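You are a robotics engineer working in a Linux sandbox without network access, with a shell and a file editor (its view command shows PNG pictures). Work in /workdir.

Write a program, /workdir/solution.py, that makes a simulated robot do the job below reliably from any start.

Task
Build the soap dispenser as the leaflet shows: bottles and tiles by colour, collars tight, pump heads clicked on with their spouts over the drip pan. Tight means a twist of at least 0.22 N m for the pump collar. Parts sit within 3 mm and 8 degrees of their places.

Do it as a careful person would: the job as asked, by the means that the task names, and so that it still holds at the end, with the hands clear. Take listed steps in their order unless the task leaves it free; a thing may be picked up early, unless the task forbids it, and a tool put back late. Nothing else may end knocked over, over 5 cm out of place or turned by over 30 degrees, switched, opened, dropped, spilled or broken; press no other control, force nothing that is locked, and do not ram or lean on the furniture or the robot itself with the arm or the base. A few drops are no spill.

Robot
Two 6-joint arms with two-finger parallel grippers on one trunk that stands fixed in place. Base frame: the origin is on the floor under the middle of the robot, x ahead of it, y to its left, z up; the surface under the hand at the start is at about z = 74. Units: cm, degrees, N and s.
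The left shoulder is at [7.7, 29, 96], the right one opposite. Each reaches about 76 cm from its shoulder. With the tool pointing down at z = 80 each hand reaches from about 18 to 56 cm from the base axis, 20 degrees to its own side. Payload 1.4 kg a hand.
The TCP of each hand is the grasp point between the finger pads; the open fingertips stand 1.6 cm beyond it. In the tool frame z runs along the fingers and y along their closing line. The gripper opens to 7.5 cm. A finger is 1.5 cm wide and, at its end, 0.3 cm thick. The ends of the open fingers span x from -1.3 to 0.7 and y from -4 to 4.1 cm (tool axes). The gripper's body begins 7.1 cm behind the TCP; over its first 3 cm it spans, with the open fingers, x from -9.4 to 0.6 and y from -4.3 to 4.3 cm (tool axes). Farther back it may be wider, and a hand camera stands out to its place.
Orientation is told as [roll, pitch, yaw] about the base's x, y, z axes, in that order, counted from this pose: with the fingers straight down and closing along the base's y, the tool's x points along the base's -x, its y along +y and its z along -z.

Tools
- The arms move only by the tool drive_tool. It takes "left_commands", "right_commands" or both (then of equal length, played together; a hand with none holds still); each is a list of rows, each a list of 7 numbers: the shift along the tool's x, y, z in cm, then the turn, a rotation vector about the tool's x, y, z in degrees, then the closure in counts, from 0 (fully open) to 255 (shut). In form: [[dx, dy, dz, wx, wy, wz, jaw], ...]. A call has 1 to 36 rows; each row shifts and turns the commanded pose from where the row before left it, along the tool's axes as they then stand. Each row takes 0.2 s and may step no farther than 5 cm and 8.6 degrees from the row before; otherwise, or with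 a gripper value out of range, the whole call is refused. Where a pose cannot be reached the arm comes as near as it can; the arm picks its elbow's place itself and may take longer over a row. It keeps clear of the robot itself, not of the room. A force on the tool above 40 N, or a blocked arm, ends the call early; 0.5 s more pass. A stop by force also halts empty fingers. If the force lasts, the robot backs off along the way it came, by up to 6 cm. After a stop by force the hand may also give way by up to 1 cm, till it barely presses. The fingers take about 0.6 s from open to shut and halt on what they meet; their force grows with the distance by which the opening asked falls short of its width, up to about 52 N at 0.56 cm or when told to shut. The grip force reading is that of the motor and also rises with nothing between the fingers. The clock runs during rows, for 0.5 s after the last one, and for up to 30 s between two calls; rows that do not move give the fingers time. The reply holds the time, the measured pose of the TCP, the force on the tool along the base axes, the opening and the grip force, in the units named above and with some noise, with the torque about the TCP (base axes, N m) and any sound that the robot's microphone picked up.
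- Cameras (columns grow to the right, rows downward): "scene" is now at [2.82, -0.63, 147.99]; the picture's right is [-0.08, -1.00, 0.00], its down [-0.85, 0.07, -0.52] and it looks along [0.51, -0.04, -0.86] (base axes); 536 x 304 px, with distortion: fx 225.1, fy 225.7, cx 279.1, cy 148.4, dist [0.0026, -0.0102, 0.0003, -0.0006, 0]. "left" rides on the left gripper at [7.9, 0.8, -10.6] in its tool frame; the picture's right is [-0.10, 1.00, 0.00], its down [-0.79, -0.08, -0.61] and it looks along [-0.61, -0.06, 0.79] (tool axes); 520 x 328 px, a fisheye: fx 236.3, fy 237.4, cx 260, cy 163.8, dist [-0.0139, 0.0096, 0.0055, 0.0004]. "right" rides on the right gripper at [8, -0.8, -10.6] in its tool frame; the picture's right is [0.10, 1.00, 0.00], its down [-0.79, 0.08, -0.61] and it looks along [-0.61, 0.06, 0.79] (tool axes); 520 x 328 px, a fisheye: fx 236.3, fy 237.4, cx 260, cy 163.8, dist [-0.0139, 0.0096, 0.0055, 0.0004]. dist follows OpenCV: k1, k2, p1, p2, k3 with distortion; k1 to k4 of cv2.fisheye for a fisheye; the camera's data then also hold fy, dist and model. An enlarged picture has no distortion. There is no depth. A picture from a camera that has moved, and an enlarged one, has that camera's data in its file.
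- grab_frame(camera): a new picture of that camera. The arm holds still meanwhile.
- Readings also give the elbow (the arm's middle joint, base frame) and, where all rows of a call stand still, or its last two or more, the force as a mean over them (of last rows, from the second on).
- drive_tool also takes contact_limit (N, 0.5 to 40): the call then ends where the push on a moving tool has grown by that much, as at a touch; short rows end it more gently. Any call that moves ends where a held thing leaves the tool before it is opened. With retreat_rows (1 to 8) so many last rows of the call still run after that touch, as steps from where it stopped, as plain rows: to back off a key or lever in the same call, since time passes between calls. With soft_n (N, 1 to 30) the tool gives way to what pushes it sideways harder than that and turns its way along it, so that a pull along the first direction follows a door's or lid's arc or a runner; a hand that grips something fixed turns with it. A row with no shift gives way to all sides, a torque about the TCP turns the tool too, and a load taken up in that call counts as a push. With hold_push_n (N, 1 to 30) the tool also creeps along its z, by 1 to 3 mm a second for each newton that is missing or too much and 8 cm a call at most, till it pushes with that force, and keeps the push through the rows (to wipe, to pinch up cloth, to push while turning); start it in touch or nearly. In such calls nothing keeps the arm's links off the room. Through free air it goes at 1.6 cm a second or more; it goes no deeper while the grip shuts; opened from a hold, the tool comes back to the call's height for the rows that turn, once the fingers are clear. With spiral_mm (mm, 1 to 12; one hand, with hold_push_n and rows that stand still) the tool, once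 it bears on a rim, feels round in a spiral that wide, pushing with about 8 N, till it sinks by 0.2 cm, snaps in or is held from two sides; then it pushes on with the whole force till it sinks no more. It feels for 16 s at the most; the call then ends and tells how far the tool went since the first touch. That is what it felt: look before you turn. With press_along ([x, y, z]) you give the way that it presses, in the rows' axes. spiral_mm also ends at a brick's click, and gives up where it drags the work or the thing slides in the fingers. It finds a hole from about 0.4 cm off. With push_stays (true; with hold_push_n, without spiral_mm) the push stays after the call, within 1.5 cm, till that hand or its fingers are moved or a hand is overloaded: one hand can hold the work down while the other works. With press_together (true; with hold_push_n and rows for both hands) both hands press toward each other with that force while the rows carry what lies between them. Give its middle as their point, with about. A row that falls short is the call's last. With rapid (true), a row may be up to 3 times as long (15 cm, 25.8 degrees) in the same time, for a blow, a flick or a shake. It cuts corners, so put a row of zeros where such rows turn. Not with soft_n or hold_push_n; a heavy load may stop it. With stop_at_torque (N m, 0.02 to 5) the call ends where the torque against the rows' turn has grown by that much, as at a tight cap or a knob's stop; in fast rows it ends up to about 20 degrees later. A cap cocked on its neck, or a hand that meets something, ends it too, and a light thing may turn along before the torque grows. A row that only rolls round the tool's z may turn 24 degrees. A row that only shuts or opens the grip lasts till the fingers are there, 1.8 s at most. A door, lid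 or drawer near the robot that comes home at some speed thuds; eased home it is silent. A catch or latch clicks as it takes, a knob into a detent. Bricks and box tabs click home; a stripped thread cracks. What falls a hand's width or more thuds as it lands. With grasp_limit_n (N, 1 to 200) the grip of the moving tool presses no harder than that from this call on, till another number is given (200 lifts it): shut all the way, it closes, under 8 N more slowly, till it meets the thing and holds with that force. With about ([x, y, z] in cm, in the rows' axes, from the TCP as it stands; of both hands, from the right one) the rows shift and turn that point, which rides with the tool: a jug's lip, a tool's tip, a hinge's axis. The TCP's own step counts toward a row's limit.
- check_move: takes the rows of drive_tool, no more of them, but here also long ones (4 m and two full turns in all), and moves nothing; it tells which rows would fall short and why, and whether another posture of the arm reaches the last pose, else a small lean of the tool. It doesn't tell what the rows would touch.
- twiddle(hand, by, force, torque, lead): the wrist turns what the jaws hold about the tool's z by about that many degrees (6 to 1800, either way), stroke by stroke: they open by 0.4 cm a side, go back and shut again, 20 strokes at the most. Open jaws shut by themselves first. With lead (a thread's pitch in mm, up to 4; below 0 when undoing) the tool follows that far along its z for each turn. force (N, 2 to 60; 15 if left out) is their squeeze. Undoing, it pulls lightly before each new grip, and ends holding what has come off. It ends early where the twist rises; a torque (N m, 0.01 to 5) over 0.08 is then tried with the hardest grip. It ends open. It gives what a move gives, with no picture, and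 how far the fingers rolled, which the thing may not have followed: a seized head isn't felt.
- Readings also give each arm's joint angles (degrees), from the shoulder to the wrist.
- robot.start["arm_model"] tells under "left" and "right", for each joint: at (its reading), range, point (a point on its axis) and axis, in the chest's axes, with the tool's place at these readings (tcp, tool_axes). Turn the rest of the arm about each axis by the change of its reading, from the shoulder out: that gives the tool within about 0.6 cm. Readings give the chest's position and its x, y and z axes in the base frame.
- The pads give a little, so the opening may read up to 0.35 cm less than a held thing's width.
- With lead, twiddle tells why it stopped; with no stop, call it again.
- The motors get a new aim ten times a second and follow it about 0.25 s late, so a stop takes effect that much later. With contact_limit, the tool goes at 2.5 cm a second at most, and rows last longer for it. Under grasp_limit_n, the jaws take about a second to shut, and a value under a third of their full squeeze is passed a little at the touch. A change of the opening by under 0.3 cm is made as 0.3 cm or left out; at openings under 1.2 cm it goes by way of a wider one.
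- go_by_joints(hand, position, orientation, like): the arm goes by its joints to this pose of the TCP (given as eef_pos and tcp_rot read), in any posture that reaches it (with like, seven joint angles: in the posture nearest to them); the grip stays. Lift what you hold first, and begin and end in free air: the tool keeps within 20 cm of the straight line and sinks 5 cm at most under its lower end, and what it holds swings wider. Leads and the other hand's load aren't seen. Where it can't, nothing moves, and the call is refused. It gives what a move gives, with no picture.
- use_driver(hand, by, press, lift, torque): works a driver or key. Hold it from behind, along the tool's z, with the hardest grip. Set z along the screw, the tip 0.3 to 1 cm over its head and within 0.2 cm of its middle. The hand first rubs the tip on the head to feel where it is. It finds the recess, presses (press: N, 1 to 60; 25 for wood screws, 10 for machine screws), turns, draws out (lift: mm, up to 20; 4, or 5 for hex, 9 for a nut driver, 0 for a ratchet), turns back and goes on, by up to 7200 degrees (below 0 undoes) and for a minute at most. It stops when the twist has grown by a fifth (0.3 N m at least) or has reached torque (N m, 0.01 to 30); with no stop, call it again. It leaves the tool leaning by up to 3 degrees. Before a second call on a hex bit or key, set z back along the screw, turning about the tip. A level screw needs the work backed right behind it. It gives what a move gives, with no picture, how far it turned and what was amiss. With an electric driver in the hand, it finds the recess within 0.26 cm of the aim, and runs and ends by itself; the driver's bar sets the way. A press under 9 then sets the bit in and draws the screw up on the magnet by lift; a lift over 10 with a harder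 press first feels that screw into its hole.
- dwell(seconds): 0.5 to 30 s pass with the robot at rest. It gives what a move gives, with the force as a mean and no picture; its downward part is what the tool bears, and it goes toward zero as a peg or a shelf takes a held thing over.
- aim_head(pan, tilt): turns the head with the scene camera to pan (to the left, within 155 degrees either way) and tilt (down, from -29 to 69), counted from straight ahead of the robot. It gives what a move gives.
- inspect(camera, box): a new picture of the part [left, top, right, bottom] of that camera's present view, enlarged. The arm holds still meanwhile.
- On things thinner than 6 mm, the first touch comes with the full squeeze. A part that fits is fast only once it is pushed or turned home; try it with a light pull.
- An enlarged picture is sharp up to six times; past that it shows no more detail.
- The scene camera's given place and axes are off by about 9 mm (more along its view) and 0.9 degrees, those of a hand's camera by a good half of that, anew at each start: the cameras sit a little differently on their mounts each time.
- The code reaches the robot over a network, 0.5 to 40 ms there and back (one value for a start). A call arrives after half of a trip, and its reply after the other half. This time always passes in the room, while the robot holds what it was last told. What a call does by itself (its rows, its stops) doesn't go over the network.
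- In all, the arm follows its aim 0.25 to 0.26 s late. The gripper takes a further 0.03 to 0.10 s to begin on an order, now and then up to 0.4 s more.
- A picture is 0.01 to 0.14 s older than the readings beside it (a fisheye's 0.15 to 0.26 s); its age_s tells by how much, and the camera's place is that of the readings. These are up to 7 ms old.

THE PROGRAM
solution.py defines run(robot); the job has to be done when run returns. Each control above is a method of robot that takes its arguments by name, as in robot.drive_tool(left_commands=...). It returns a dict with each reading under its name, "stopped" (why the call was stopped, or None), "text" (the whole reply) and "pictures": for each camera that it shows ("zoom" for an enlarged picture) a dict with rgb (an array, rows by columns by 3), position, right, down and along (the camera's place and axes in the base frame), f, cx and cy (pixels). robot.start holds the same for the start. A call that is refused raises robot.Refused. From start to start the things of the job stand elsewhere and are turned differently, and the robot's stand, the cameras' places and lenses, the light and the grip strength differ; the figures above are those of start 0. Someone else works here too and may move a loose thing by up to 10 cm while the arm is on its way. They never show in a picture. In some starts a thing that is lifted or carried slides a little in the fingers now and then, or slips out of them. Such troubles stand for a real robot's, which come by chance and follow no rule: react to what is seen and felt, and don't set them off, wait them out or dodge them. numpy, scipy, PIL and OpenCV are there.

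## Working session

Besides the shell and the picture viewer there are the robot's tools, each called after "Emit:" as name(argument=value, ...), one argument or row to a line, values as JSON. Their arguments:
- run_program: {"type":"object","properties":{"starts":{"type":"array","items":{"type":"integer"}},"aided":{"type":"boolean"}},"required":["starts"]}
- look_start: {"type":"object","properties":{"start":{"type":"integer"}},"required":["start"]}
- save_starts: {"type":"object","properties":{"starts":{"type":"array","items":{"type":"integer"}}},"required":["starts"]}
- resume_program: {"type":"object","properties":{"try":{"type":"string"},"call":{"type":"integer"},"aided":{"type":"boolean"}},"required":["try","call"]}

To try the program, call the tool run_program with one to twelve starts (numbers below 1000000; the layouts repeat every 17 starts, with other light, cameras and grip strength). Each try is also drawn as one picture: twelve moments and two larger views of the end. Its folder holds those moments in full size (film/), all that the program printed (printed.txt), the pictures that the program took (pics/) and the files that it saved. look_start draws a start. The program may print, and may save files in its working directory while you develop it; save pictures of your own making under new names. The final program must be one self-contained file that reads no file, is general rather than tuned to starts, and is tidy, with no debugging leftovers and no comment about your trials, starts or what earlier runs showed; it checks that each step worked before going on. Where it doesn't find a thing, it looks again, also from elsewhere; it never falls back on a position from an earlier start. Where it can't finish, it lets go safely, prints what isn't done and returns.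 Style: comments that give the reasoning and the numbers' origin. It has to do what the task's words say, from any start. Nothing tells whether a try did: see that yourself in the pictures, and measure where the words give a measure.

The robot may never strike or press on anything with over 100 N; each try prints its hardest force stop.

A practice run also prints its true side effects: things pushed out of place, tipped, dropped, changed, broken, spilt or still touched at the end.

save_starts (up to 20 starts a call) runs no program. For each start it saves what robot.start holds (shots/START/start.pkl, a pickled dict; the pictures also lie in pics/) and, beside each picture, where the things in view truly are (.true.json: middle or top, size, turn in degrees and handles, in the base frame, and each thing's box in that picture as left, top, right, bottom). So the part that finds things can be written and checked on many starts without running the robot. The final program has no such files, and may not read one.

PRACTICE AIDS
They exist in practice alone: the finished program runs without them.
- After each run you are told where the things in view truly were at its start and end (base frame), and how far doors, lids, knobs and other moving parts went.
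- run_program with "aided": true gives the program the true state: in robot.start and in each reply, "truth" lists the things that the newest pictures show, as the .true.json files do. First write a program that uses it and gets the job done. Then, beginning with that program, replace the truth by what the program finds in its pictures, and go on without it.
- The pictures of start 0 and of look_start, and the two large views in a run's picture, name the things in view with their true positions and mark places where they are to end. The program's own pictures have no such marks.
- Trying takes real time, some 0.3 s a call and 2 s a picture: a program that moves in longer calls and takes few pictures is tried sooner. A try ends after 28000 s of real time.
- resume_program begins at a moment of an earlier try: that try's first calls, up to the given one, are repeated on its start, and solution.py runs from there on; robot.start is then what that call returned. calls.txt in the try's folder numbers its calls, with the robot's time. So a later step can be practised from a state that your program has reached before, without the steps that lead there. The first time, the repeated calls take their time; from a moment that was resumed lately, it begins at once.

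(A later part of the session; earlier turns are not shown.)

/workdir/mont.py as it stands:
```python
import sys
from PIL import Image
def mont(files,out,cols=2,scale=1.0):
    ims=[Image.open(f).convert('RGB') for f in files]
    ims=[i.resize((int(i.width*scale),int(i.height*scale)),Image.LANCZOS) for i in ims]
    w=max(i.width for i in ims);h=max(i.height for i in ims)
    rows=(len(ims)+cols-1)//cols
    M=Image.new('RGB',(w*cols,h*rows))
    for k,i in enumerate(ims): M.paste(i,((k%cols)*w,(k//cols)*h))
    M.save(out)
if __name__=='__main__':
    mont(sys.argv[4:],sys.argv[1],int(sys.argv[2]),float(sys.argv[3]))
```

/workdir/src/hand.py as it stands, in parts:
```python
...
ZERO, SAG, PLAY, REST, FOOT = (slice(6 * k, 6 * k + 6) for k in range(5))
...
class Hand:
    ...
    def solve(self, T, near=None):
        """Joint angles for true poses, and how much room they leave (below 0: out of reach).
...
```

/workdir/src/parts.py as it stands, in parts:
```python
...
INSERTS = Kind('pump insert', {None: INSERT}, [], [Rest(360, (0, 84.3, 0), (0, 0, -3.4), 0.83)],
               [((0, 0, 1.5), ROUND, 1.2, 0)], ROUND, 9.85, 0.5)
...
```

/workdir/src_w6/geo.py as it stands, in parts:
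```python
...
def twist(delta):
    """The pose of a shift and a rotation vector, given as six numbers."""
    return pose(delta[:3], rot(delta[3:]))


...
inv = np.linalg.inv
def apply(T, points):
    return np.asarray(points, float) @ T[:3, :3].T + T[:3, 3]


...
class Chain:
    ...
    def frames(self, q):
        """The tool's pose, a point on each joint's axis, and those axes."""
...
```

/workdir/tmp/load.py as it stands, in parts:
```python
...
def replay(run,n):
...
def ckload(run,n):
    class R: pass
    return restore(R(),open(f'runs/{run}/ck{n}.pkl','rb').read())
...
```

```bash
cd /workdir && cat tmp/sec.sh tmp/ov.sh; tmp/sec.sh 028_start25 0 480 'locate|guess' 210 | head -150
```

```text
#!/bin/sh
# sec.sh run t0 t1 [exclude regex] [width]
awk -v a=$2 -v b=$3 '$1>=a && $1<=b' /workdir/runs/$1/say.txt | grep -vE "${4:-guess|   >|travel|place_head}" | sed "s/ \+/ /g; s/\[ /[/g; s/ \]/]/g; s/('stops so far', '[^']*')//" | cut -c1-${5:-170}
#!/bin/sh
grep -E "=====|RESULT|TROUBLE|BLOCKED|SLID|STROKES|ROOM|CHECKP" /workdir/runs/$1/say.txt | sed "s/ \+/ /g; s/CHECKPOINT/CK/; s/cpu.*//; s/final //; s/tilts //" | cut -c1-${2:-130}
0 CHECKPOINT 172 orange tile cpu 0.86 
0 ===== orange tile right final False tilts 49.86 40.0 cost 55.24 [31.82 -38.78 74.9] 
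0 travel left [27. 47. 101.] rise 0 lack 0.1 
270 > l 15 [27.08 46.91 101.03] lag [0.17 -0.02 -0.02] [0.22 0.17 0.06] F [2.42 1.74 1.75] M [0.04 0.01 0.02] w 5.2 0.1 
270 travel right [39.53 15.56 80.34] rise 2 lack 0.1 
277 > r 30 [39.49 15.54 81.79] lag [-0.07 -0. 0.29] [-0.03 0.17 0.16] F [-0.2 -0.6 1.8] M [-0.07 0.02 -0.01] w 6.03 0.1 
278 > r 3 [39.47 15.55 80.5] lag [-0.09 0. 0.14] [-0.11 0.17 0.18] F [-0.24 0.24 2.2] M [-0.02 0.02 0.01] w 6.03 0.0 
278 fit orange tile [0.2 0.31 0.01 -0.03 0.02 -0.32] [0.07 0.02 0.03 0.27 0.31 0.74] sup 0.52 0.17 score 0.65 79 [f100]
278 fit orange tile [0.21 0.32 0.01 -0.03 0.02 -0.31] [0.07 0.02 0.03 0.27 0.31 0.76] sup 0.52 0.17 score 0.66 79 [f101]
278 pick miss [-0.11 -0.5 4.04] 0.48 
280 > r 7 [39.77 15.94 76.52] lag [0.07 0.01 0.14] [0.09 -0.22 -0.09] F [-1.08 -0.84 1.91] M [-0.01 0.02 0.] w 6.03 0.2 
280 fit orange tile [-0. 0. -0. 0. 0. 0.] [0.18 0.15 0.09 0.14 0.15 1.52] sup 0.0 0.0 score -0.0 0 [f103]
280 fit orange tile [-0. 0. 0. -0. -0. -0.] [0.52 0.51 0.06 0.32 0.32 5.01] sup 0.0 0.0 score -0.0 0 [f104]
280 pick miss [0.03 0.16 0.27] 0.35 
282 > r 6 [39.91 16.03 76.55] lag [0.2 0.19 0.22] [0.71 -0.28 -0.25] F [-1.67 -1.71 2.61] M [0.01 0.04 -0.03] w 6.03 0.1 
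282 fit orange tile [0. -0. 0. 0. 0. 0.] [0.18 0.15 0.09 0.13 0.14 1.52] sup 0.0 0.0 score 0.0 0 [f106]
282 fit orange tile [0. 0. 0. -0. -0. 0.] [0.52 0.51 0.06 0.31 0.32 5.01] sup 0.0 0.0 score 0.0 0 [f107]
282 pick miss [0.17 0.18 0.25] 0.77 
284 > r 6 [39.82 16.13 76.52] lag [0.13 0.21 0.21] [0.48 -0.7 -0.3] F [-1.95 -3.33 3.89] M [0.01 0.03 0.] w 6.03 0.1 
284 fit orange tile [0. 0. 0. 0. 0. 0.] [0.17 0.15 0.09 0.13 0.14 1.52] sup 0 0 score 0 0 
284 fit orange tile [0. 0. 0. 0. 0. 0.] [0.51 0.51 0.06 0.31 0.31 5.01] sup 0 0 score 0 0 
284 pick miss [0.14 0.24 0.26] 0.9 
286 > r 3 [39.96 16.32 76.51] lag [0.23 0.42 0.37] [1.05 -1.01 -0.3] F [-0.23 0.69 3.69] M [0.11 0. 0.] w 6.03 0.1 
287 > r 3 [40. 16.27 76.19] lag [0.28 0.38 0.29] [0.8 -1.14 -0.3] F [-2.44 -4.08 3.46] M [0.05 -0.04 -0.02] w 6.03 0.1 
288 > r 3 [40.05 16.22 76.14] lag [0.31 0.3 0.46] [0.63 -1.36 -0.42] F [-2.3 -4.82 4.29] M [0.03 -0.01 -0.03] w 6.03 0.1 
289 > r 3 [40.18 16.25 76.09] lag [0.49 0.34 0.68] [0.49 -1.78 -0.45] F [-2.25 -3.95 5.43] M [-0.08 -0.06 -0.03] w 6.03 0.0 
291 > r 2 [40.29 16.29 76.09] lag [0.56 0.33 0.65] [0.42 -1.79 -0.62] F [-2.79 -4.79 5.83] M [0.07 -0.03 0.04] w 4.3 30.9 {'grasp_limit_n': 30} 
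292 > r 6 [39.58 15.73 78.58] lag [-0.13 -0.2 -0.31] [-0.75 -0.15 -0.03] F [0.52 1.11 -2.55] M [-0.01 -0.05 -0.04] w 4.3 30.5 
292 travel right [32.83 -38.38 79.66] rise 12 lack 0.1 
299 > r 28 [32.95 -38.32 81.09] lag [0.12 0.03 1.46] [-0.01 0.3 0.14] F [-5.39 0.5 11.35] M [0.02 -0.03 0.01] w 4.3 31.1 stopped in row 28 (right hand): the arm was blocked (forearm on something outside); the c
299 TROUBLE orange tile the arm was stopped on its way: stopped in row 28 (right hand): the arm was blocked (forearm on something outside); the commanded pose is now the measured one 
300 > l 3 [27.07 46.91 101.02] lag [0.19 -0.01 -0.03] [0.23 0.15 0.06] F [0.68 0.29 0.48] M [0.03 0. -0.01] w 5.2 0.0 ('the right forearm leant on something, up to 9 N', '') ('stops so far', 1) 
300 travel right [40.2 15.92 79.09] rise 12 lack 0.1 
307 > r 28 [40.25 15.85 78.77] lag [0.05 -0.07 -0.34] [-0.22 0.21 0.17] F [-0.43 -0.18 2.] M [-0.04 0.04 -0.02] w 4.3 31.1 ('the right forearm leant on something, up to 9 N', '') ('stops so far', 1) 
307 fit orange tile [0.01 0. -0. -0.01 -0.13 0.02] [0.04 0.04 0.06 0.39 0.3 0.33] sup 0.46 0.0 score 0.41 80 [f110]
307 fit orange tile [0.07 0. -0.09 -0. -0.13 0.02] [0.12 0.06 0.19 0.88 0.38 0.59] sup 0.47 0.0 score 0.42 80 [f111]
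309 > r 6 [40.22 15.89 77.24] lag [0.03 -0. -0.23] [0.08 -0.05 -0.41] F [-0.88 -0.05 1.22] M [-0.01 0.02 -0.01] w 4.3 31.1 ('stops so far', 1) 
309 fit orange tile [0.02 0. -0. 0. -0.15 0.] [0.04 0.04 0.06 0.39 0.31 0.32] sup 0.43 0.0 score 0.35 77 [f113]
309 fit orange tile [0.12 0. -0.16 0.03 -0.06 -0.02] [0.12 0.06 0.19 0.87 0.41 0.59] sup 0.44 0.0 score 0.37 78 [f114]
309 align [0.03 0.02 -0.16 0.13 -0.05 -0.21] 
309 TRUTH [('orange name tile', [40.2, 13.6, 76.3], -86.0, 90), ('green name tile', [48.7, -3.5, 78.0], -90.0, 0)] 
310 > r 2 [40.35 15.97 76.89] lag [0.09 0.01 -0.27] [-0.06 -0.07 -0.06] F [1. 3.1 -0.5] M [-0.07 -0.01 -0.09] w 4.3 30.7 ('stops so far', 1) 
311 > r 2 [40.32 15.93 76.69] lag [0.07 -0.01 0.01] [-0.13 -0.07 -0.14] F [-2.2 -1.5 3.9] M [-0.03 0.08 0.01] w 4.3 31.1 ('stops so far', 1) 
312 > r 2 [40.33 15.91 76.56] lag [0.1 -0.04 0.33] [-0.62 -0.74 -0.23] F [-7. -7.6 9.] M [0. 0.01 -0.06] w 4.3 31.0 ('stops so far', 1) 
312 felt [0.13 -0.02 0.49 -0.42 -0.67 -0.17] 
312 BLOCKED 0 
312 TRUTH [('orange name tile', [40.2, 13.6, 75.8], -86.0, 91), ('green name tile', [48.7, -3.5, 78.0], -90.0, 0)] 
313 > r 4 [40.38 15.93 77.31] lag [0.15 -0.06 -0.46] [-0.2 -0.26 -0.07] F [0.48 1.66 -2.41] M [-0.01 -0.05 -0.07] w 4.3 30.9 ('stops so far', 1) 
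315 > r 6 [40.25 16. 77.51] lag [0.03 0.09 0.] [0.28 -0.22 -0.09] F [-0.52 0.32 1.64] M [0.02 -0.02 0.01] w 4.3 31.0 ('stops so far', 1) 
315 fit orange tile [0.02 0. 0. -0.06 -0.19 0.09] [0.04 0.04 0.06 0.39 0.29 0.32] sup 0.47 0.0 score 0.43 80 [f116]
315 fit orange tile [0.05 0. -0.06 -0.03 -0.26 0.07] [0.12 0.06 0.19 0.88 0.36 0.58] sup 0.47 0.0 score 0.43 80 [f117]
315 align [0.06 0.06 0.02 0.41 -0.33 -0.23] 
317 > r 6 [40.11 15.87 77.46] lag [-0.1 -0.04 -0.05] [0.01 0.12 -0.21] F [0.21 2.15 0.37] M [-0.03 0.01 0.01] w 4.3 29.8 ('stops so far', 1) 
317 fit orange tile [0.02 0. -0. -0.06 -0.27 0.08] [0.04 0.04 0.06 0.4 0.31 0.35] sup 0.34 0.0 score 0.33 66 [f119]
317 fit orange tile [0.17 0. -0.23 0.15 -0.37 -0.25] [0.14 0.06 0.21 0.88 0.42 0.61] sup 0.37 0.0 score 0.3 69 [f120]
317 align [-0.13 -0.04 -0.06 -0.03 0.17 -0.09] 
319 > r 6 [40.22 16.01 77.48] lag [-0.01 0.13 -0.] [-0.09 -0.16 0.09] F [-0.41 0.07 1.94] M [0.01 0.05 0.01] w 4.3 30.8 ('stops so far', 1) 
319 fit orange tile [0.02 0. 0. -0.1 -0.22 0.14] [0.04 0.04 0.06 0.39 0.28 0.32] sup 0.49 0.0 score 0.42 82 [f122]
319 fit orange tile [0.05 0. -0.06 -0.06 -0.27 0.12] [0.12 0.06 0.19 0.88 0.36 0.59] sup 0.48 0.0 score 0.42 81 [f123]
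319 align [0.01 0.11 0.01 -0.07 -0.19 0.1] 
319 TRUTH [('orange name tile', [40.1, 13.7, 76.5], -86.0, 90), ('green name tile', [48.7, -3.5, 78.0], -90.0, 0)] 
320 > r 2 [40.18 15.96 77.1] lag [-0.05 0.03 0.01] [-0.18 -0.06 0.11] F [-0.2 -0.1 2.] M [-0.01 0.02 -0.03] w 4.3 30.7 ('stops so far', 1) 
321 > r 2 [40.2 15.93 76.52] lag [-0.03 -0. -0.12] [-0.26 -0.06 0.14] F [0.3 -0.1 0.8] M [-0.03 0.02 -0.02] w 4.3 30.4 ('stops so far', 1) 
322 > r 2 [40.21 15.95 76.2] lag [-0.01 0.02 -0.] [-0.13 -0.13 0.09] F [-0.2 -1. 1.1] M [-0.01 -0.04 -0.02] w 4.3 30.9 ('stops so far', 1) 
323 > r 2 [40.24 15.93 76.02] lag [0.03 -0.01 0.29] [-0.29 -0.36 0.06] F [-3.3 -4.4 6.8] M [0.09 0.12 0.11] w 4.3 30.6 ('stops so far', 1) 
323 felt [0.03 0.02 -0.07 -0.21 -0.3 0.18] 
324 > r 2 [40.37 16.04 76.07] lag [0.14 0.11 0.31] [0.02 -0.31 -0.06] F [-2.9 -4.33 4.71] M [-0.06 0.04 0.05] w 5.2 0.1 ('stops so far', 1) 
326 > r 6 [40.27 15.95 79.48] lag [0.05 0.02 -0.26] [-0.28 -0.06 -0.11] F [0.96 2.25 -2.51] M [-0.01 -0.05 -0.02] w 5.2 0.1 ('stops so far', 1) 
326 fit orange tile [0.01 -0.01 0.03 0.01 0.03 0.] [0.14 0.05 0.05 0.59 0.9 1.35] sup 0.06 0.01 score 0.32 39 [f125]
326 fit orange tile [-0.03 -0.03 -0.75 -0.31 10.6 0.65] [0.51 0.5 0.7 6. 6. 8.] sup 0 0 score 0 0 
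326 RESULT orange tile False [0. 0. 0. 0. 0. 0.] 
326 TRUTH [('orange name tile', [40.1, 13.6, 75.1], -86.0, 90), ('green refill bottle', [49.4, 20.4, 80.2], -103.0, 0)] 
328 > r 6 [40.28 15.66 83.39] lag [-0. -0.19 -0.29] [-0.19 -0.06 -0.04] F [0.4 0.62 -2.27] M [-0.01 -0.05 0.] w 5.2 0.1 ('stops so far', 1) 
328 CHECKPOINT 226 orange tile cpu 11.98 
328 travel right [27. -47. 101.] rise 2 lack 0.1 
335 > r 32 [27.1 -46.94 101.05] lag [0.06 -0.01 -0.01] [-0.28 0.44 0.09] F [3.57 -2.2 1.67] M [0.04 0.04 0.] w 5.2 0.0 ('stops so far', 1) 
335 place_head [-0.41 -0.13 -1.24 -0.1 0.43 0.05] 0.91 789 [f126]
335 place_head [-0. 0. 0.01 0. -0. -0.] 0.91 820 [f127]
335 travel left [28.8 16.08 98.9] rise 0 lack 0.1 
345 > l 14 [28.77 16.14 98.68] lag [-0.02 0.05 -0.22] [0.16 0.33 -0.22] F [2.32 -1.8 1.85] M [0.01 0.04 -0.04] w 5.2 0.0 ('stops so far', 1) 
345 FOUND orange tile [42.38 14.43 75.14] -176.15 89.98 
345 ===== orange tile right final False tilts 49.98 40.0 cost 61.94 [31.82 -38.78 74.9] 
345 travel left [27. 47. 101.] rise 0 lack 0.1 
360 > l 14 [26.68 46.97 101.02] lag [-0.11 0.08 -0.04] [0.25 0.19 0.2] F [-2.38 -1.98 -2.03] M [0.02 0.01 0.05] w 5.2 0.1 ('stops so far', 1) 
360 travel right [39.45 14.23 80.5] rise 0 lack 0.1 
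365 > r 26 [39.46 14.05 80.51] lag [-0.01 -0.21 -0.02] [-0.09 0.33 0.32] F [-2.19 -4.63 1.41] M [-0.02 0. 0.05] w 6.0 0.1 ('stops so far', 1) 
365 fit orange tile [0.31 0.22 -0.13 -0.18 0.04 -0.6] [0.08 0.03 0.05 0.47 1.17 1.04] sup 0.53 0.13 score 0.65 84 [f130]
365 fit orange tile [0.32 0.22 -0.14 -0.17 0.02 -0.58] [0.08 0.03 0.05 0.48 1.18 1.07] sup 0.53 0.13 score 0.66 84 [f131]
365 pick miss [-0.22 -0.53 4.03] 0.5 
368 > r 7 [39.83 14.52 76.6] lag [0.1 0. 0.2] [0.23 -0.36 -0.19] F [-0.27 0.19 2.21] M [-0.08 -0.01 0.02] w 6.0 0.1 ('stops so far', 1) 
368 fit orange tile [-0.02 -0. -0.41 0.07 0.25 -0.13] [0.17 0.15 0.26 1.01 1.01 1.51] sup 0 0 score 0 0 
368 fit orange tile [-0. 0. 0.06 0.11 -0.28 0.01] [0.31 0.06 0.06 0.67 2.12 3.08] sup 0.23 0.07 score 0.43 30 [f133]
368 pick miss [0.07 0.14 0.33] 0.49 
370 > r 6 [39.89 14.64 76.59] lag [0.14 0.19 0.23] [0.35 -0.34 -0.08] F [-0.63 0.54 2.03] M [0.05 0.04 -0.01] w 6.0 0.0 ('stops so far', 1) 
370 fit orange tile [-0.02 0.02 -0.39 0.08 0.2 -0.14] [0.17 0.14 0.26 1. 1. 1.51] sup 0 0 score 0 0 
370 fit orange tile [0.03 0.15 -0.19 0.24 8.41 5.83] [0.51 0.51 0.3 3. 3. 5.] sup 0 0 score 0 0 
370 pick miss [0.13 0.22 0.26] 0.54 
372 > r 6 [39.85 14.62 76.59] lag [0.1 0.18 0.23] [0.58 -0.21 -0.2] F [-0.36 0.76 2.83] M [0.04 0.01 0.01] w 6.0 0.0 ('stops so far', 1) 
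372 fit orange tile [-0.02 0.02 -0.4 0.09 0.2 -0.14] [0.17 0.14 0.26 1. 1. 1.51] sup 0 0 score 0 0 
372 fit orange tile [-0.04 0.19 -0.19 0.5 8.55 7.4] [0.51 0.51 0.3 3. 3. 5.] sup 0 0 score 0 0 
372 pick miss [0.07 0.18 0.25] 0.6 
373 > r 3 [39.9 14.75 76.53] lag [0.15 0.3 0.41] [0.87 -0.46 -0.3] F [-1.51 -2.86 3.36] M [0.05 0. 0.03] w 6.0 0.1 ('stops so far', 1) 
374 > r 3 [40.07 15.04 76.46] lag [0.32 0.59 0.57] [1.6 -0.96 -0.25] F [-1.11 -1.06 4.98] M [0.12 0.03 0.] w 6.0 0.0 ('stops so far', 1) 
375 > r 3 [40.06 14.95 76.16] lag [0.32 0.46 0.5] [1.12 -0.92 -0.07] F [-1.65 -1.75 4.36] M [0.06 0.02 -0.04] w 6.0 0.0 ('stops so far', 1) 
377 > r 3 [40.19 14.78 76.07] lag [0.47 0.31 0.68] [0.6 -1.49 -0.24] F [-1.23 -1.35 5.23] M [-0.07 -0.04 0.03] w 6.0 0.0 ('stops so far', 1) 
378 > r 2 [40.26 14.82 76.07] lag [0.51 0.37 0.67] [0.66 -1.89 -0.34] F [-0.18 -0.06 4.44] M [-0.11 -0.03 0.] w 4.3 30.8 {'grasp_limit_n': 30} ('stops so far', 1) 
380 > r 6 [39.61 14.39 78.56] lag [-0.17 -0.07 -0.33] [-0.5 0.26 0.22] F [0.4 0.42 -2.31] M [-0.01 -0.04 0.01] w 4.3 30.8 ('stops so far', 1) 
380 travel right [32.8 -38.39 79.69] rise 12 lack 0.1 
386 > r 27 [32.97 -38.38 81.22] lag [0.16 0.02 1.59] [-0.05 0.42 0.11] F [-6.85 0.43 15.31] M [0.01 0.4 -0.02] w 4.3 31.0 ('the right forearm leant on something, up to 23 N', '') ('stops so far', 1) 
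386 fit orange tile [0.03 0. 0.02 -0.2 0.41 0.26] [0.04 0.04 0.06 0.43 0.3 0.41] sup 0.28 0.0 score 0.21 59 [f137]
386 fit orange tile [0.15 -0. -0.17 -0.23 0.68 0.31] [0.26 0.06 0.39 0.89 0.39 0.67] sup 0.28 0.0 score 0.24 58 [f138]
388 > r 6 [33.18 -38.35 80.45] lag [0.38 0.04 2.46] [-0.41 0.44 0.08] F [-11.92 0.61 28.85] M [0.07 0.56 0.02] w 4.3 31.7 ('the right forearm leant on something, up to 38 N', '') ('hardest press of base, trunk 
388 fit orange tile [0.03 -0. 0.01 -0.18 0.34 0.23] [0.04 0.04 0.06 0.43 0.27 0.41] sup 0.28 0.0 score 0.21 59 [f140]
388 fit orange tile [0.14 0. -0.16 -0.23 0.55 0.31] [0.27 0.06 0.4 0.88 0.35 0.67] sup 0.3 0.0 score 0.23 61 [f141]
388 align [0.66 -0.11 2.46 -0.68 -0.34 -0.06] 
390 > r 6 [33.11 -38.42 80.23] lag [0.32 -0.04 2.22] [-0.13 0.37 0.08] F [-9.92 1.74 27.57] M [0.06 0.53 0.] w 4.3 31.2 ('the right forearm leant on something, up to 38 N', '') ('hardest press of base, trunk or
390 fit orange tile [0.03 0. 0.01 -0.21 0.36 0.28] [0.04 0.04 0.06 0.44 0.35 0.43] sup 0.22 0.0 score 0.18 52 [f143]
390 fit orange tile [0.14 0. -0.16 -0.26 0.72 0.33] [0.27 0.06 0.4 0.89 0.44 0.68] sup 0.26 0.0 score 0.22 56 [f144]
390 align [0.39 -0.12 2.15 -0.09 -0.07 0.29] 
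392 > r 6 [33.14 -38.39 80.3] lag [0.36 0.01 2.28] [-0.04 0.45 0.16] F [-8.36 0.22 29.18] M [0.02 0.54 -0.01] w 4.3 30.7 ('the right forearm leant on something, up to 41 N', '') ('hardest press of base, trunk o
392 fit orange tile [0.03 0. 0.01 -0.21 0.39 0.27] [0.04 0.04 0.06 0.44 0.33 0.42] sup 0.25 0.0 score 0.19 55 [f146]
392 fit orange tile [0.15 -0. -0.17 -0.24 0.72 0.32] [0.27 0.06 0.4 0.89 0.44 0.68] sup 0.26 0.0 score 0.22 56 [f147]
392 align [0.33 -0.07 2.23 -0.09 0.17 0.13] 
392 TRUTH [('orange name tile', [32.6, -40.3, 81.2], -68.0, 1), ('pink name tile', [48.8, -10.0, 78.0], -90.0, 0)] 
392 felt [0.33 -0.07 2.93 -0.09 0.17 0.13] 
392 BLOCKED 0 
392 TRUTH [('orange name tile', [32.6, -40.3, 81.2], -68.0, 1), ('pink name tile', [48.8, -10.0, 78.0], -90.0, 0)] 
393 > r 4 [33.29 -38.47 81.] lag [0.56 -0.05 4.56] [-0.07 -0.01 0.27] F [-3.3 0.7 10.6] M [0.02 0.14 -0.01] w 4.3 30.8 stopped in row 2 (right hand): the arm was blocked (forearm on something outside); the comm
395 > r 6 [32.96 -38.37 79.96] lag [0.17 0.01 1.95] [-0.3 0.07 0.01] F [-11.11 0.21 33.17] M [0.04 0.6 0.] w 4.3 30.6 ('the right forearm leant on something, up to 45 N', '') ('hardest press of base, trunk or a
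395 fit orange tile [0.02 0. 0.01 -0.21 0.35 0.27] [0.04 0.04 0.06 0.44 0.36 0.43] sup 0.2 0.0 score 0.17 49 [f149]
395 fit orange tile [0.15 0. -0.16 -0.26 0.7 0.32] [0.26 0.06 0.39 0.89 0.45 0.69] sup 0.24 0.0 score 0.21 53 [f150]
395 align [0.21 -0.06 1.9 -0.36 -0.26 -0.11] 
395 TRUTH [('orange name tile', [32.5, -40.2, 80.9], -68.0, 2), ('pink name tile', [48.8, -10.0, 78.0], -90.0, 0)] 
395 felt [0.21 -0.06 2.6 -0.36 -0.26 -0.11] 
395 BLOCKED 1 
395 TRUTH [('orange name tile', [32.5, -40.2, 80.9], -68.0, 2), ('pink name tile', [48.8, -10.0, 78.0], -90.0, 0)] 
396 > r 4 [33.09 -38.43 80.73] lag [0.31 -0.02 3.95] [-0.33 -0.39 0.01] F [-4. -0.4 10.6] M [0.07 0.17 0.01] w 4.3 31.0 stopped in row 2 (right hand): the arm was blocked (forearm on something outside); the com
398 > r 6 [32.71 -38.38 80.91] lag [-0.06 -0.02 2.9] [-0.14 1.19 0.01] F [-4.5 -0.1 7.8] M [0.01 0.28 0.02] w 4.3 30.8 stopped in row 5 (right hand): the arm was blocked (forearm on something outside); the comm
398 TROUBLE orange tile the arm was stopped: stopped in row 5 (right hand): the arm was blocked (forearm on something outside); the commanded pose is now the measured one 
399 > l 3 [26.68 46.97 101.02] lag [-0.08 0.1 -0.05] [0.27 0.06 0.2] F [-1.05 -1.15 -0.91] M [0. -0.03 -0.01] w 5.2 0.0 ('the right forearm leant on something, up to 18 N', '') ('hardest press of base, trunk or
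399 travel right [34.27 -30.82 79.69] rise 2 lack 0.1 
403 > r 17 [34.18 -30.63 78.97] lag [0.02 -0.03 -0.75] [-0.13 -0.34 0.18] F [-1.58 1.14 1.89] M [0. 0.05 0.04] w 4.3 30.5 ('the right forearm leant on something, up to 17 N', '') ('hardest press of base, trunk 
403 fit orange tile [0.02 0. 0.02 -0.17 0.34 0.22] [0.04 0.04 0.06 0.45 0.33 0.45] sup 0.19 0.0 score 0.11 48 [f153]
403 fit orange tile [-0.31 0. -0.35 -0.25 1.81 0.31] [0.36 0.06 0.45 0.83 7.73 0.72] sup 0.23 0.0 score 0.21 27 [f154]
405 > r 6 [34.01 -30.7 77.95] lag [0.03 0.24 -0.04] [1. 0.21 -0.54] F [1.75 -1.94 6.46] M [-0.34 -0.41 -0.04] w 4.3 30.6 ('hardest press of base, trunk or arm so far', '47 N') ('stops so far', 4) 
405 fit orange tile [0.02 -0. 0.01 -0.2 0.11 0.26] [0.04 0.04 0.06 0.46 0.52 0.46] sup 0.01 0.0 score 0.09 26 [f156]
405 fit orange tile [-0.33 0. -0.32 -0.25 1.68 0.31] [0.33 0.06 0.47 0.88 7.68 0.67] sup 0.31 0.0 score 0.25 33 [f157]
405 align [0.13 0.25 0.09 1.7 0.01 -0.57] 
407 > r 6 [34.07 -30.79 78.07] lag [-0.11 0.08 0.07] [0.21 0.61 0.02] F [-1.34 0.43 6.56] M [-0.17 -0.28 -0.07] w 4.3 30.8 ('hardest press of base, trunk or arm so far', '47 N') ('stops so far', 4) 
407 fit orange tile [0.02 -0. 0.01 -0.2 0.12 0.26] [0.04 0.04 0.06 0.46 0.51 0.46] sup 0.01 0.0 score 0.09 26 [f159]
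```

View /workdir/runs/028_start25/film.png

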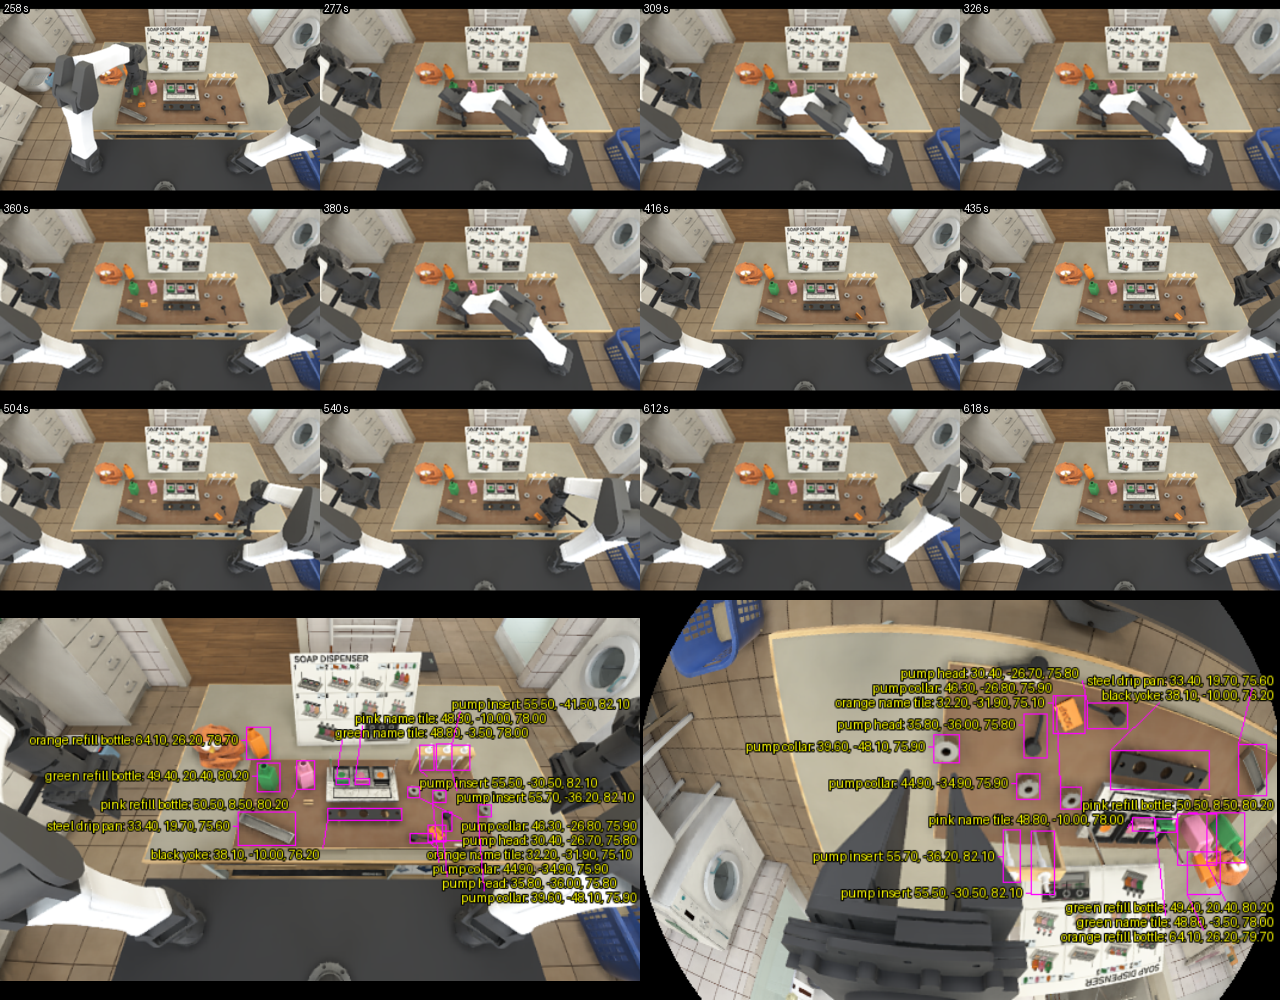

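```bash
cd /workdir && sed -n '/^class Chain/,$p' src/geo.py; sed -n '/^def tool/,/^$/p' src/geo.py; cat tmp/load.py; grep -n "blocked" runs/028_start25/calls.txt | head; cat tmp/reg1.txt
```

```text
class Chain:
    """The six joints of an arm. Every method takes one posture or a stack of them."""
    JOINTS = [0, 1, 3, 4, 5, 6]  # the third of the seven readings is a joint that this arm lacks

    def __init__(self, model, chest):
        at, self.range, point, axis = (np.array(model[key], float)[self.JOINTS]
                                       for key in ('at', 'range', 'point', 'axis'))
        self.at, self.point = at, apply(chest, point)
        self.axis = axis @ chest[:3, :3].T / np.linalg.norm(axis, axis=1)[:, None]
        self.skew = np.array([np.cross(np.eye(3), a) for a in self.axis])
        u, _, vt = np.linalg.svd(np.array(model['tool_axes'], float).T)
        self.home = chest @ pose(model['tcp'], u @ vt)

    def frames(self, q):
        """The tool's pose, a point on each joint's axis, and those axes."""
        angles = np.radians(q - self.at)[..., None, None]
        turns = np.eye(3) + np.sin(angles) * self.skew + (1 - np.cos(angles)) * (self.skew @ self.skew)
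        links = np.zeros((*turns.shape[:-2], 4, 4))
        links[..., :3, :3], links[..., 3, 3] = turns, 1
        links[..., :3, 3] = self.point - (turns @ self.point[..., None])[..., 0]
        for j in range(1, 6):
            links[..., j, :, :] = links[..., j - 1, :, :] @ links[..., j, :, :]
        points, axes = ((links[..., :3, :3] @ v[..., None])[..., 0] for v in (self.point, self.axis))
        return links[..., 5, :, :] @ self.home, points + links[..., :3, 3], axes

    def fk(self, q):
        return self.frames(q)[0]

    def jacobian(self, q):
        """The tool's pose, and its shift and turn (base axes) per degree of each joint."""
        T, points, axes = self.frames(q)
        shifts = np.radians(np.cross(axes, T[..., None, :3, 3] - points))
        return T, np.concatenate([shifts, axes], -1).swapaxes(-1, -2)

    def ik(self, T, q=None, steps=25):
        """The posture that reaches T (from q, or from a middling one), and by how much it misses."""
        if q is None:
            q = np.broadcast_to([0, 40, 70, 40, 90, 0.0], (*T.shape[:-2], 6)).copy()
            q[..., 0] = -np.degrees(np.arctan2(T[..., 1, 3] - self.point[0, 1], T[..., 0, 3] - self.point[0, 0]))
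            yaw = np.degrees(np.arctan2(-T[..., 0, 1], T[..., 1, 1]))
            q[..., 5] = np.clip((q[..., 0] + yaw + 180) % 360 - 180, -110, 110)
        weight = np.array([1, 1, 1, 0.3, 0.3, 0.3])  # a degree counts as 3 mm
        for _ in range(steps):
            F, J = self.jacobian(q)
            e = weight * np.concatenate([T[..., :3, 3] - F[..., :3, 3],
                                         rotvec(T[..., :3, :3] @ F[..., :3, :3].swapaxes(-1, -2))], -1)
            miss = np.linalg.norm(e, axis=-1)
            if miss.max() < 1e-3:
                break
            Jt = J.swapaxes(-1, -2) * weight
            dq = np.linalg.solve(Jt @ Jt.swapaxes(-1, -2) + 2e-4 * np.eye(6), Jt @ e[..., None])[..., 0]
            dq *= np.minimum(1, 20 / (np.abs(dq).max(-1, keepdims=True) + 1e-9))
            q = np.clip(q + dq, *self.range.T)
        return q, miss
def tool(p, yaw=0.0, tilt=0.0):
    """A tool pose with a level closing line; tilt swings the fingers from down toward ahead."""
    return pose(p, rpy(0, -tilt, yaw) @ DOWN)

import os; os.environ['OMP_NUM_THREADS']='1'; os.environ['OPENBLAS_NUM_THREADS']='1'
import json
for f in ('src/geo.py','src/vision.py','src/model.py','src/parts.py','src/find.py','src/hand.py','src/job.py','src/build.py','src/debug.py','tmp/dbg.py','tmp/ba.py'): exec(compile(open(f).read(),f,'exec'))
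def note(*a,**k): pass
class FakeRobot:
    def __init__(s,st):
        s.start=pickle.load(open(f'shots/{st}/start.pkl','rb')); tr={}
        for c in('scene','left','right'):
            for t in json.load(open(f'shots/{st}/pics/000_{c}.true.json'))['things']: tr[(t['name'],round(t['centre'][0]),round(t['centre'][1]))]=t
        s.truth=list(tr.values())
import glob
def replay(run,n):
    a=pickle.load(open(f'runs/{run}/f{n:03d}.pkl','rb')); V=[]
    for call,meta,T in a['views']:
        fs=sorted((x for x in glob.glob(f'runs/{run}/pics/*.png') if not os.path.basename(x).startswith('000')),key=lambda x:int(os.path.basename(x).split('_')[0]))
        cs=[int(l.split()[0]) for l in open(f'runs/{run}/calls.txt') if 'grab' in l or 'inspect' in l]
        f=[fs[len(fs)-len(cs)+cs.index(call)]]
        V.append(View(dict(meta,rgb=cv2.imread(f[0])[...,::-1]),T))
    dec=lambda B:[(eval(k),T) for k,T in B]
    return V,dec(a['bodies']),dec(a['others']),a['pivot'],a['prior']
def ckload(run,n):
    class R: pass
    return restore(R(),open(f'runs/{run}/ck{n}.pkl','rb').read())
def cks(run,word): return [int(l.split()[2]) for l in open(f'runs/{run}/say.txt') if 'CHECKPOINT' in l and word in l]
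===== 1 100
===== 3 82
===== 7 88
===== 8 93
===== 10 90
```

```bash
cd /workdir && cat > tmp/t31.py <<'E'
exec(open('tmp/load.py').read())
job=ckload('028_start25',226); h=job.hands[1]
V,B,O,_,_=replay('028_start25',140)
T=V[0].T@inv(h.mount); q,room=h.solve(T); print(T.round(2),q,room)
F,P,A=h.chain.frames(q); P=apply(twist(h.errors[FOOT]),P); print(P,A)
print(apply(inv(T),P))
print([ (p.name,p.T[:3,3]) for p in job.parts if p.kind is INSERTS], job.kit[:3,3])
E
python3 tmp/t31.py; ls runs/028_start25/film; ls start0/pics
```

```text
[[ -0.73  -0.36  -0.58  33.45]
 [ -0.27   0.93  -0.24 -38.47]
 [  0.62  -0.02  -0.78  80.55]
 [  0.     0.     0.     1.  ]] [ -7.05  61.06  71.34  82.51 108.17 -23.17] 3.8039898637099867
[[  3.66 -27.39  91.81]
 [  5.61 -27.65  95.91]
 [ 28.41 -30.79 108.85]
 [ 50.42 -33.9   96.92]
 [ 49.48 -33.8   88.59]
 [ 44.22 -34.17  88.06]] [[ 0.    0.    1.  ]
 [ 0.12  0.99 -0.  ]
 [ 0.12  0.99  0.  ]
 [ 0.12  0.99  0.  ]
 [-0.81  0.1   0.57]
 [-0.58 -0.24 -0.78]]
[[ 25.82  20.92   5.75]
 [ 27.01  19.9    1.47]
 [ 19.22   8.53 -21.05]
 [ -3.5   -2.12 -23.66]
 [ -8.03  -1.56 -16.63]
 [ -4.4   -0.   -13.1 ]]
[('pump insert', array([ 55.99, -29.83,  85.51])), ('pump insert', array([ 55.97, -35.33,  85.49])), ('pump insert', array([ 55.96, -40.83,  85.48]))] [53.16 -9.3  74.9 ]
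00_258s.png
01_277s.png
02_309s.png
03_326s.png
04_360s.png
05_380s.png
06_416s.png
07_435s.png
08_504s.png
09_540s.png
10_612s.png
11_618s.png
000_left.json
000_left.png
000_right.json
000_right.png
000_scene.json
000_scene.png
```

```bash
cd /workdir && python3 mont.py tmp/m.jpg 2 1.2 runs/028_start25/film/00_258s.png runs/028_start25/film/02_309s.png runs/028_start25/film/08_504s.png runs/028_start25/film/10_612s.png
```

```text
(no output)
```

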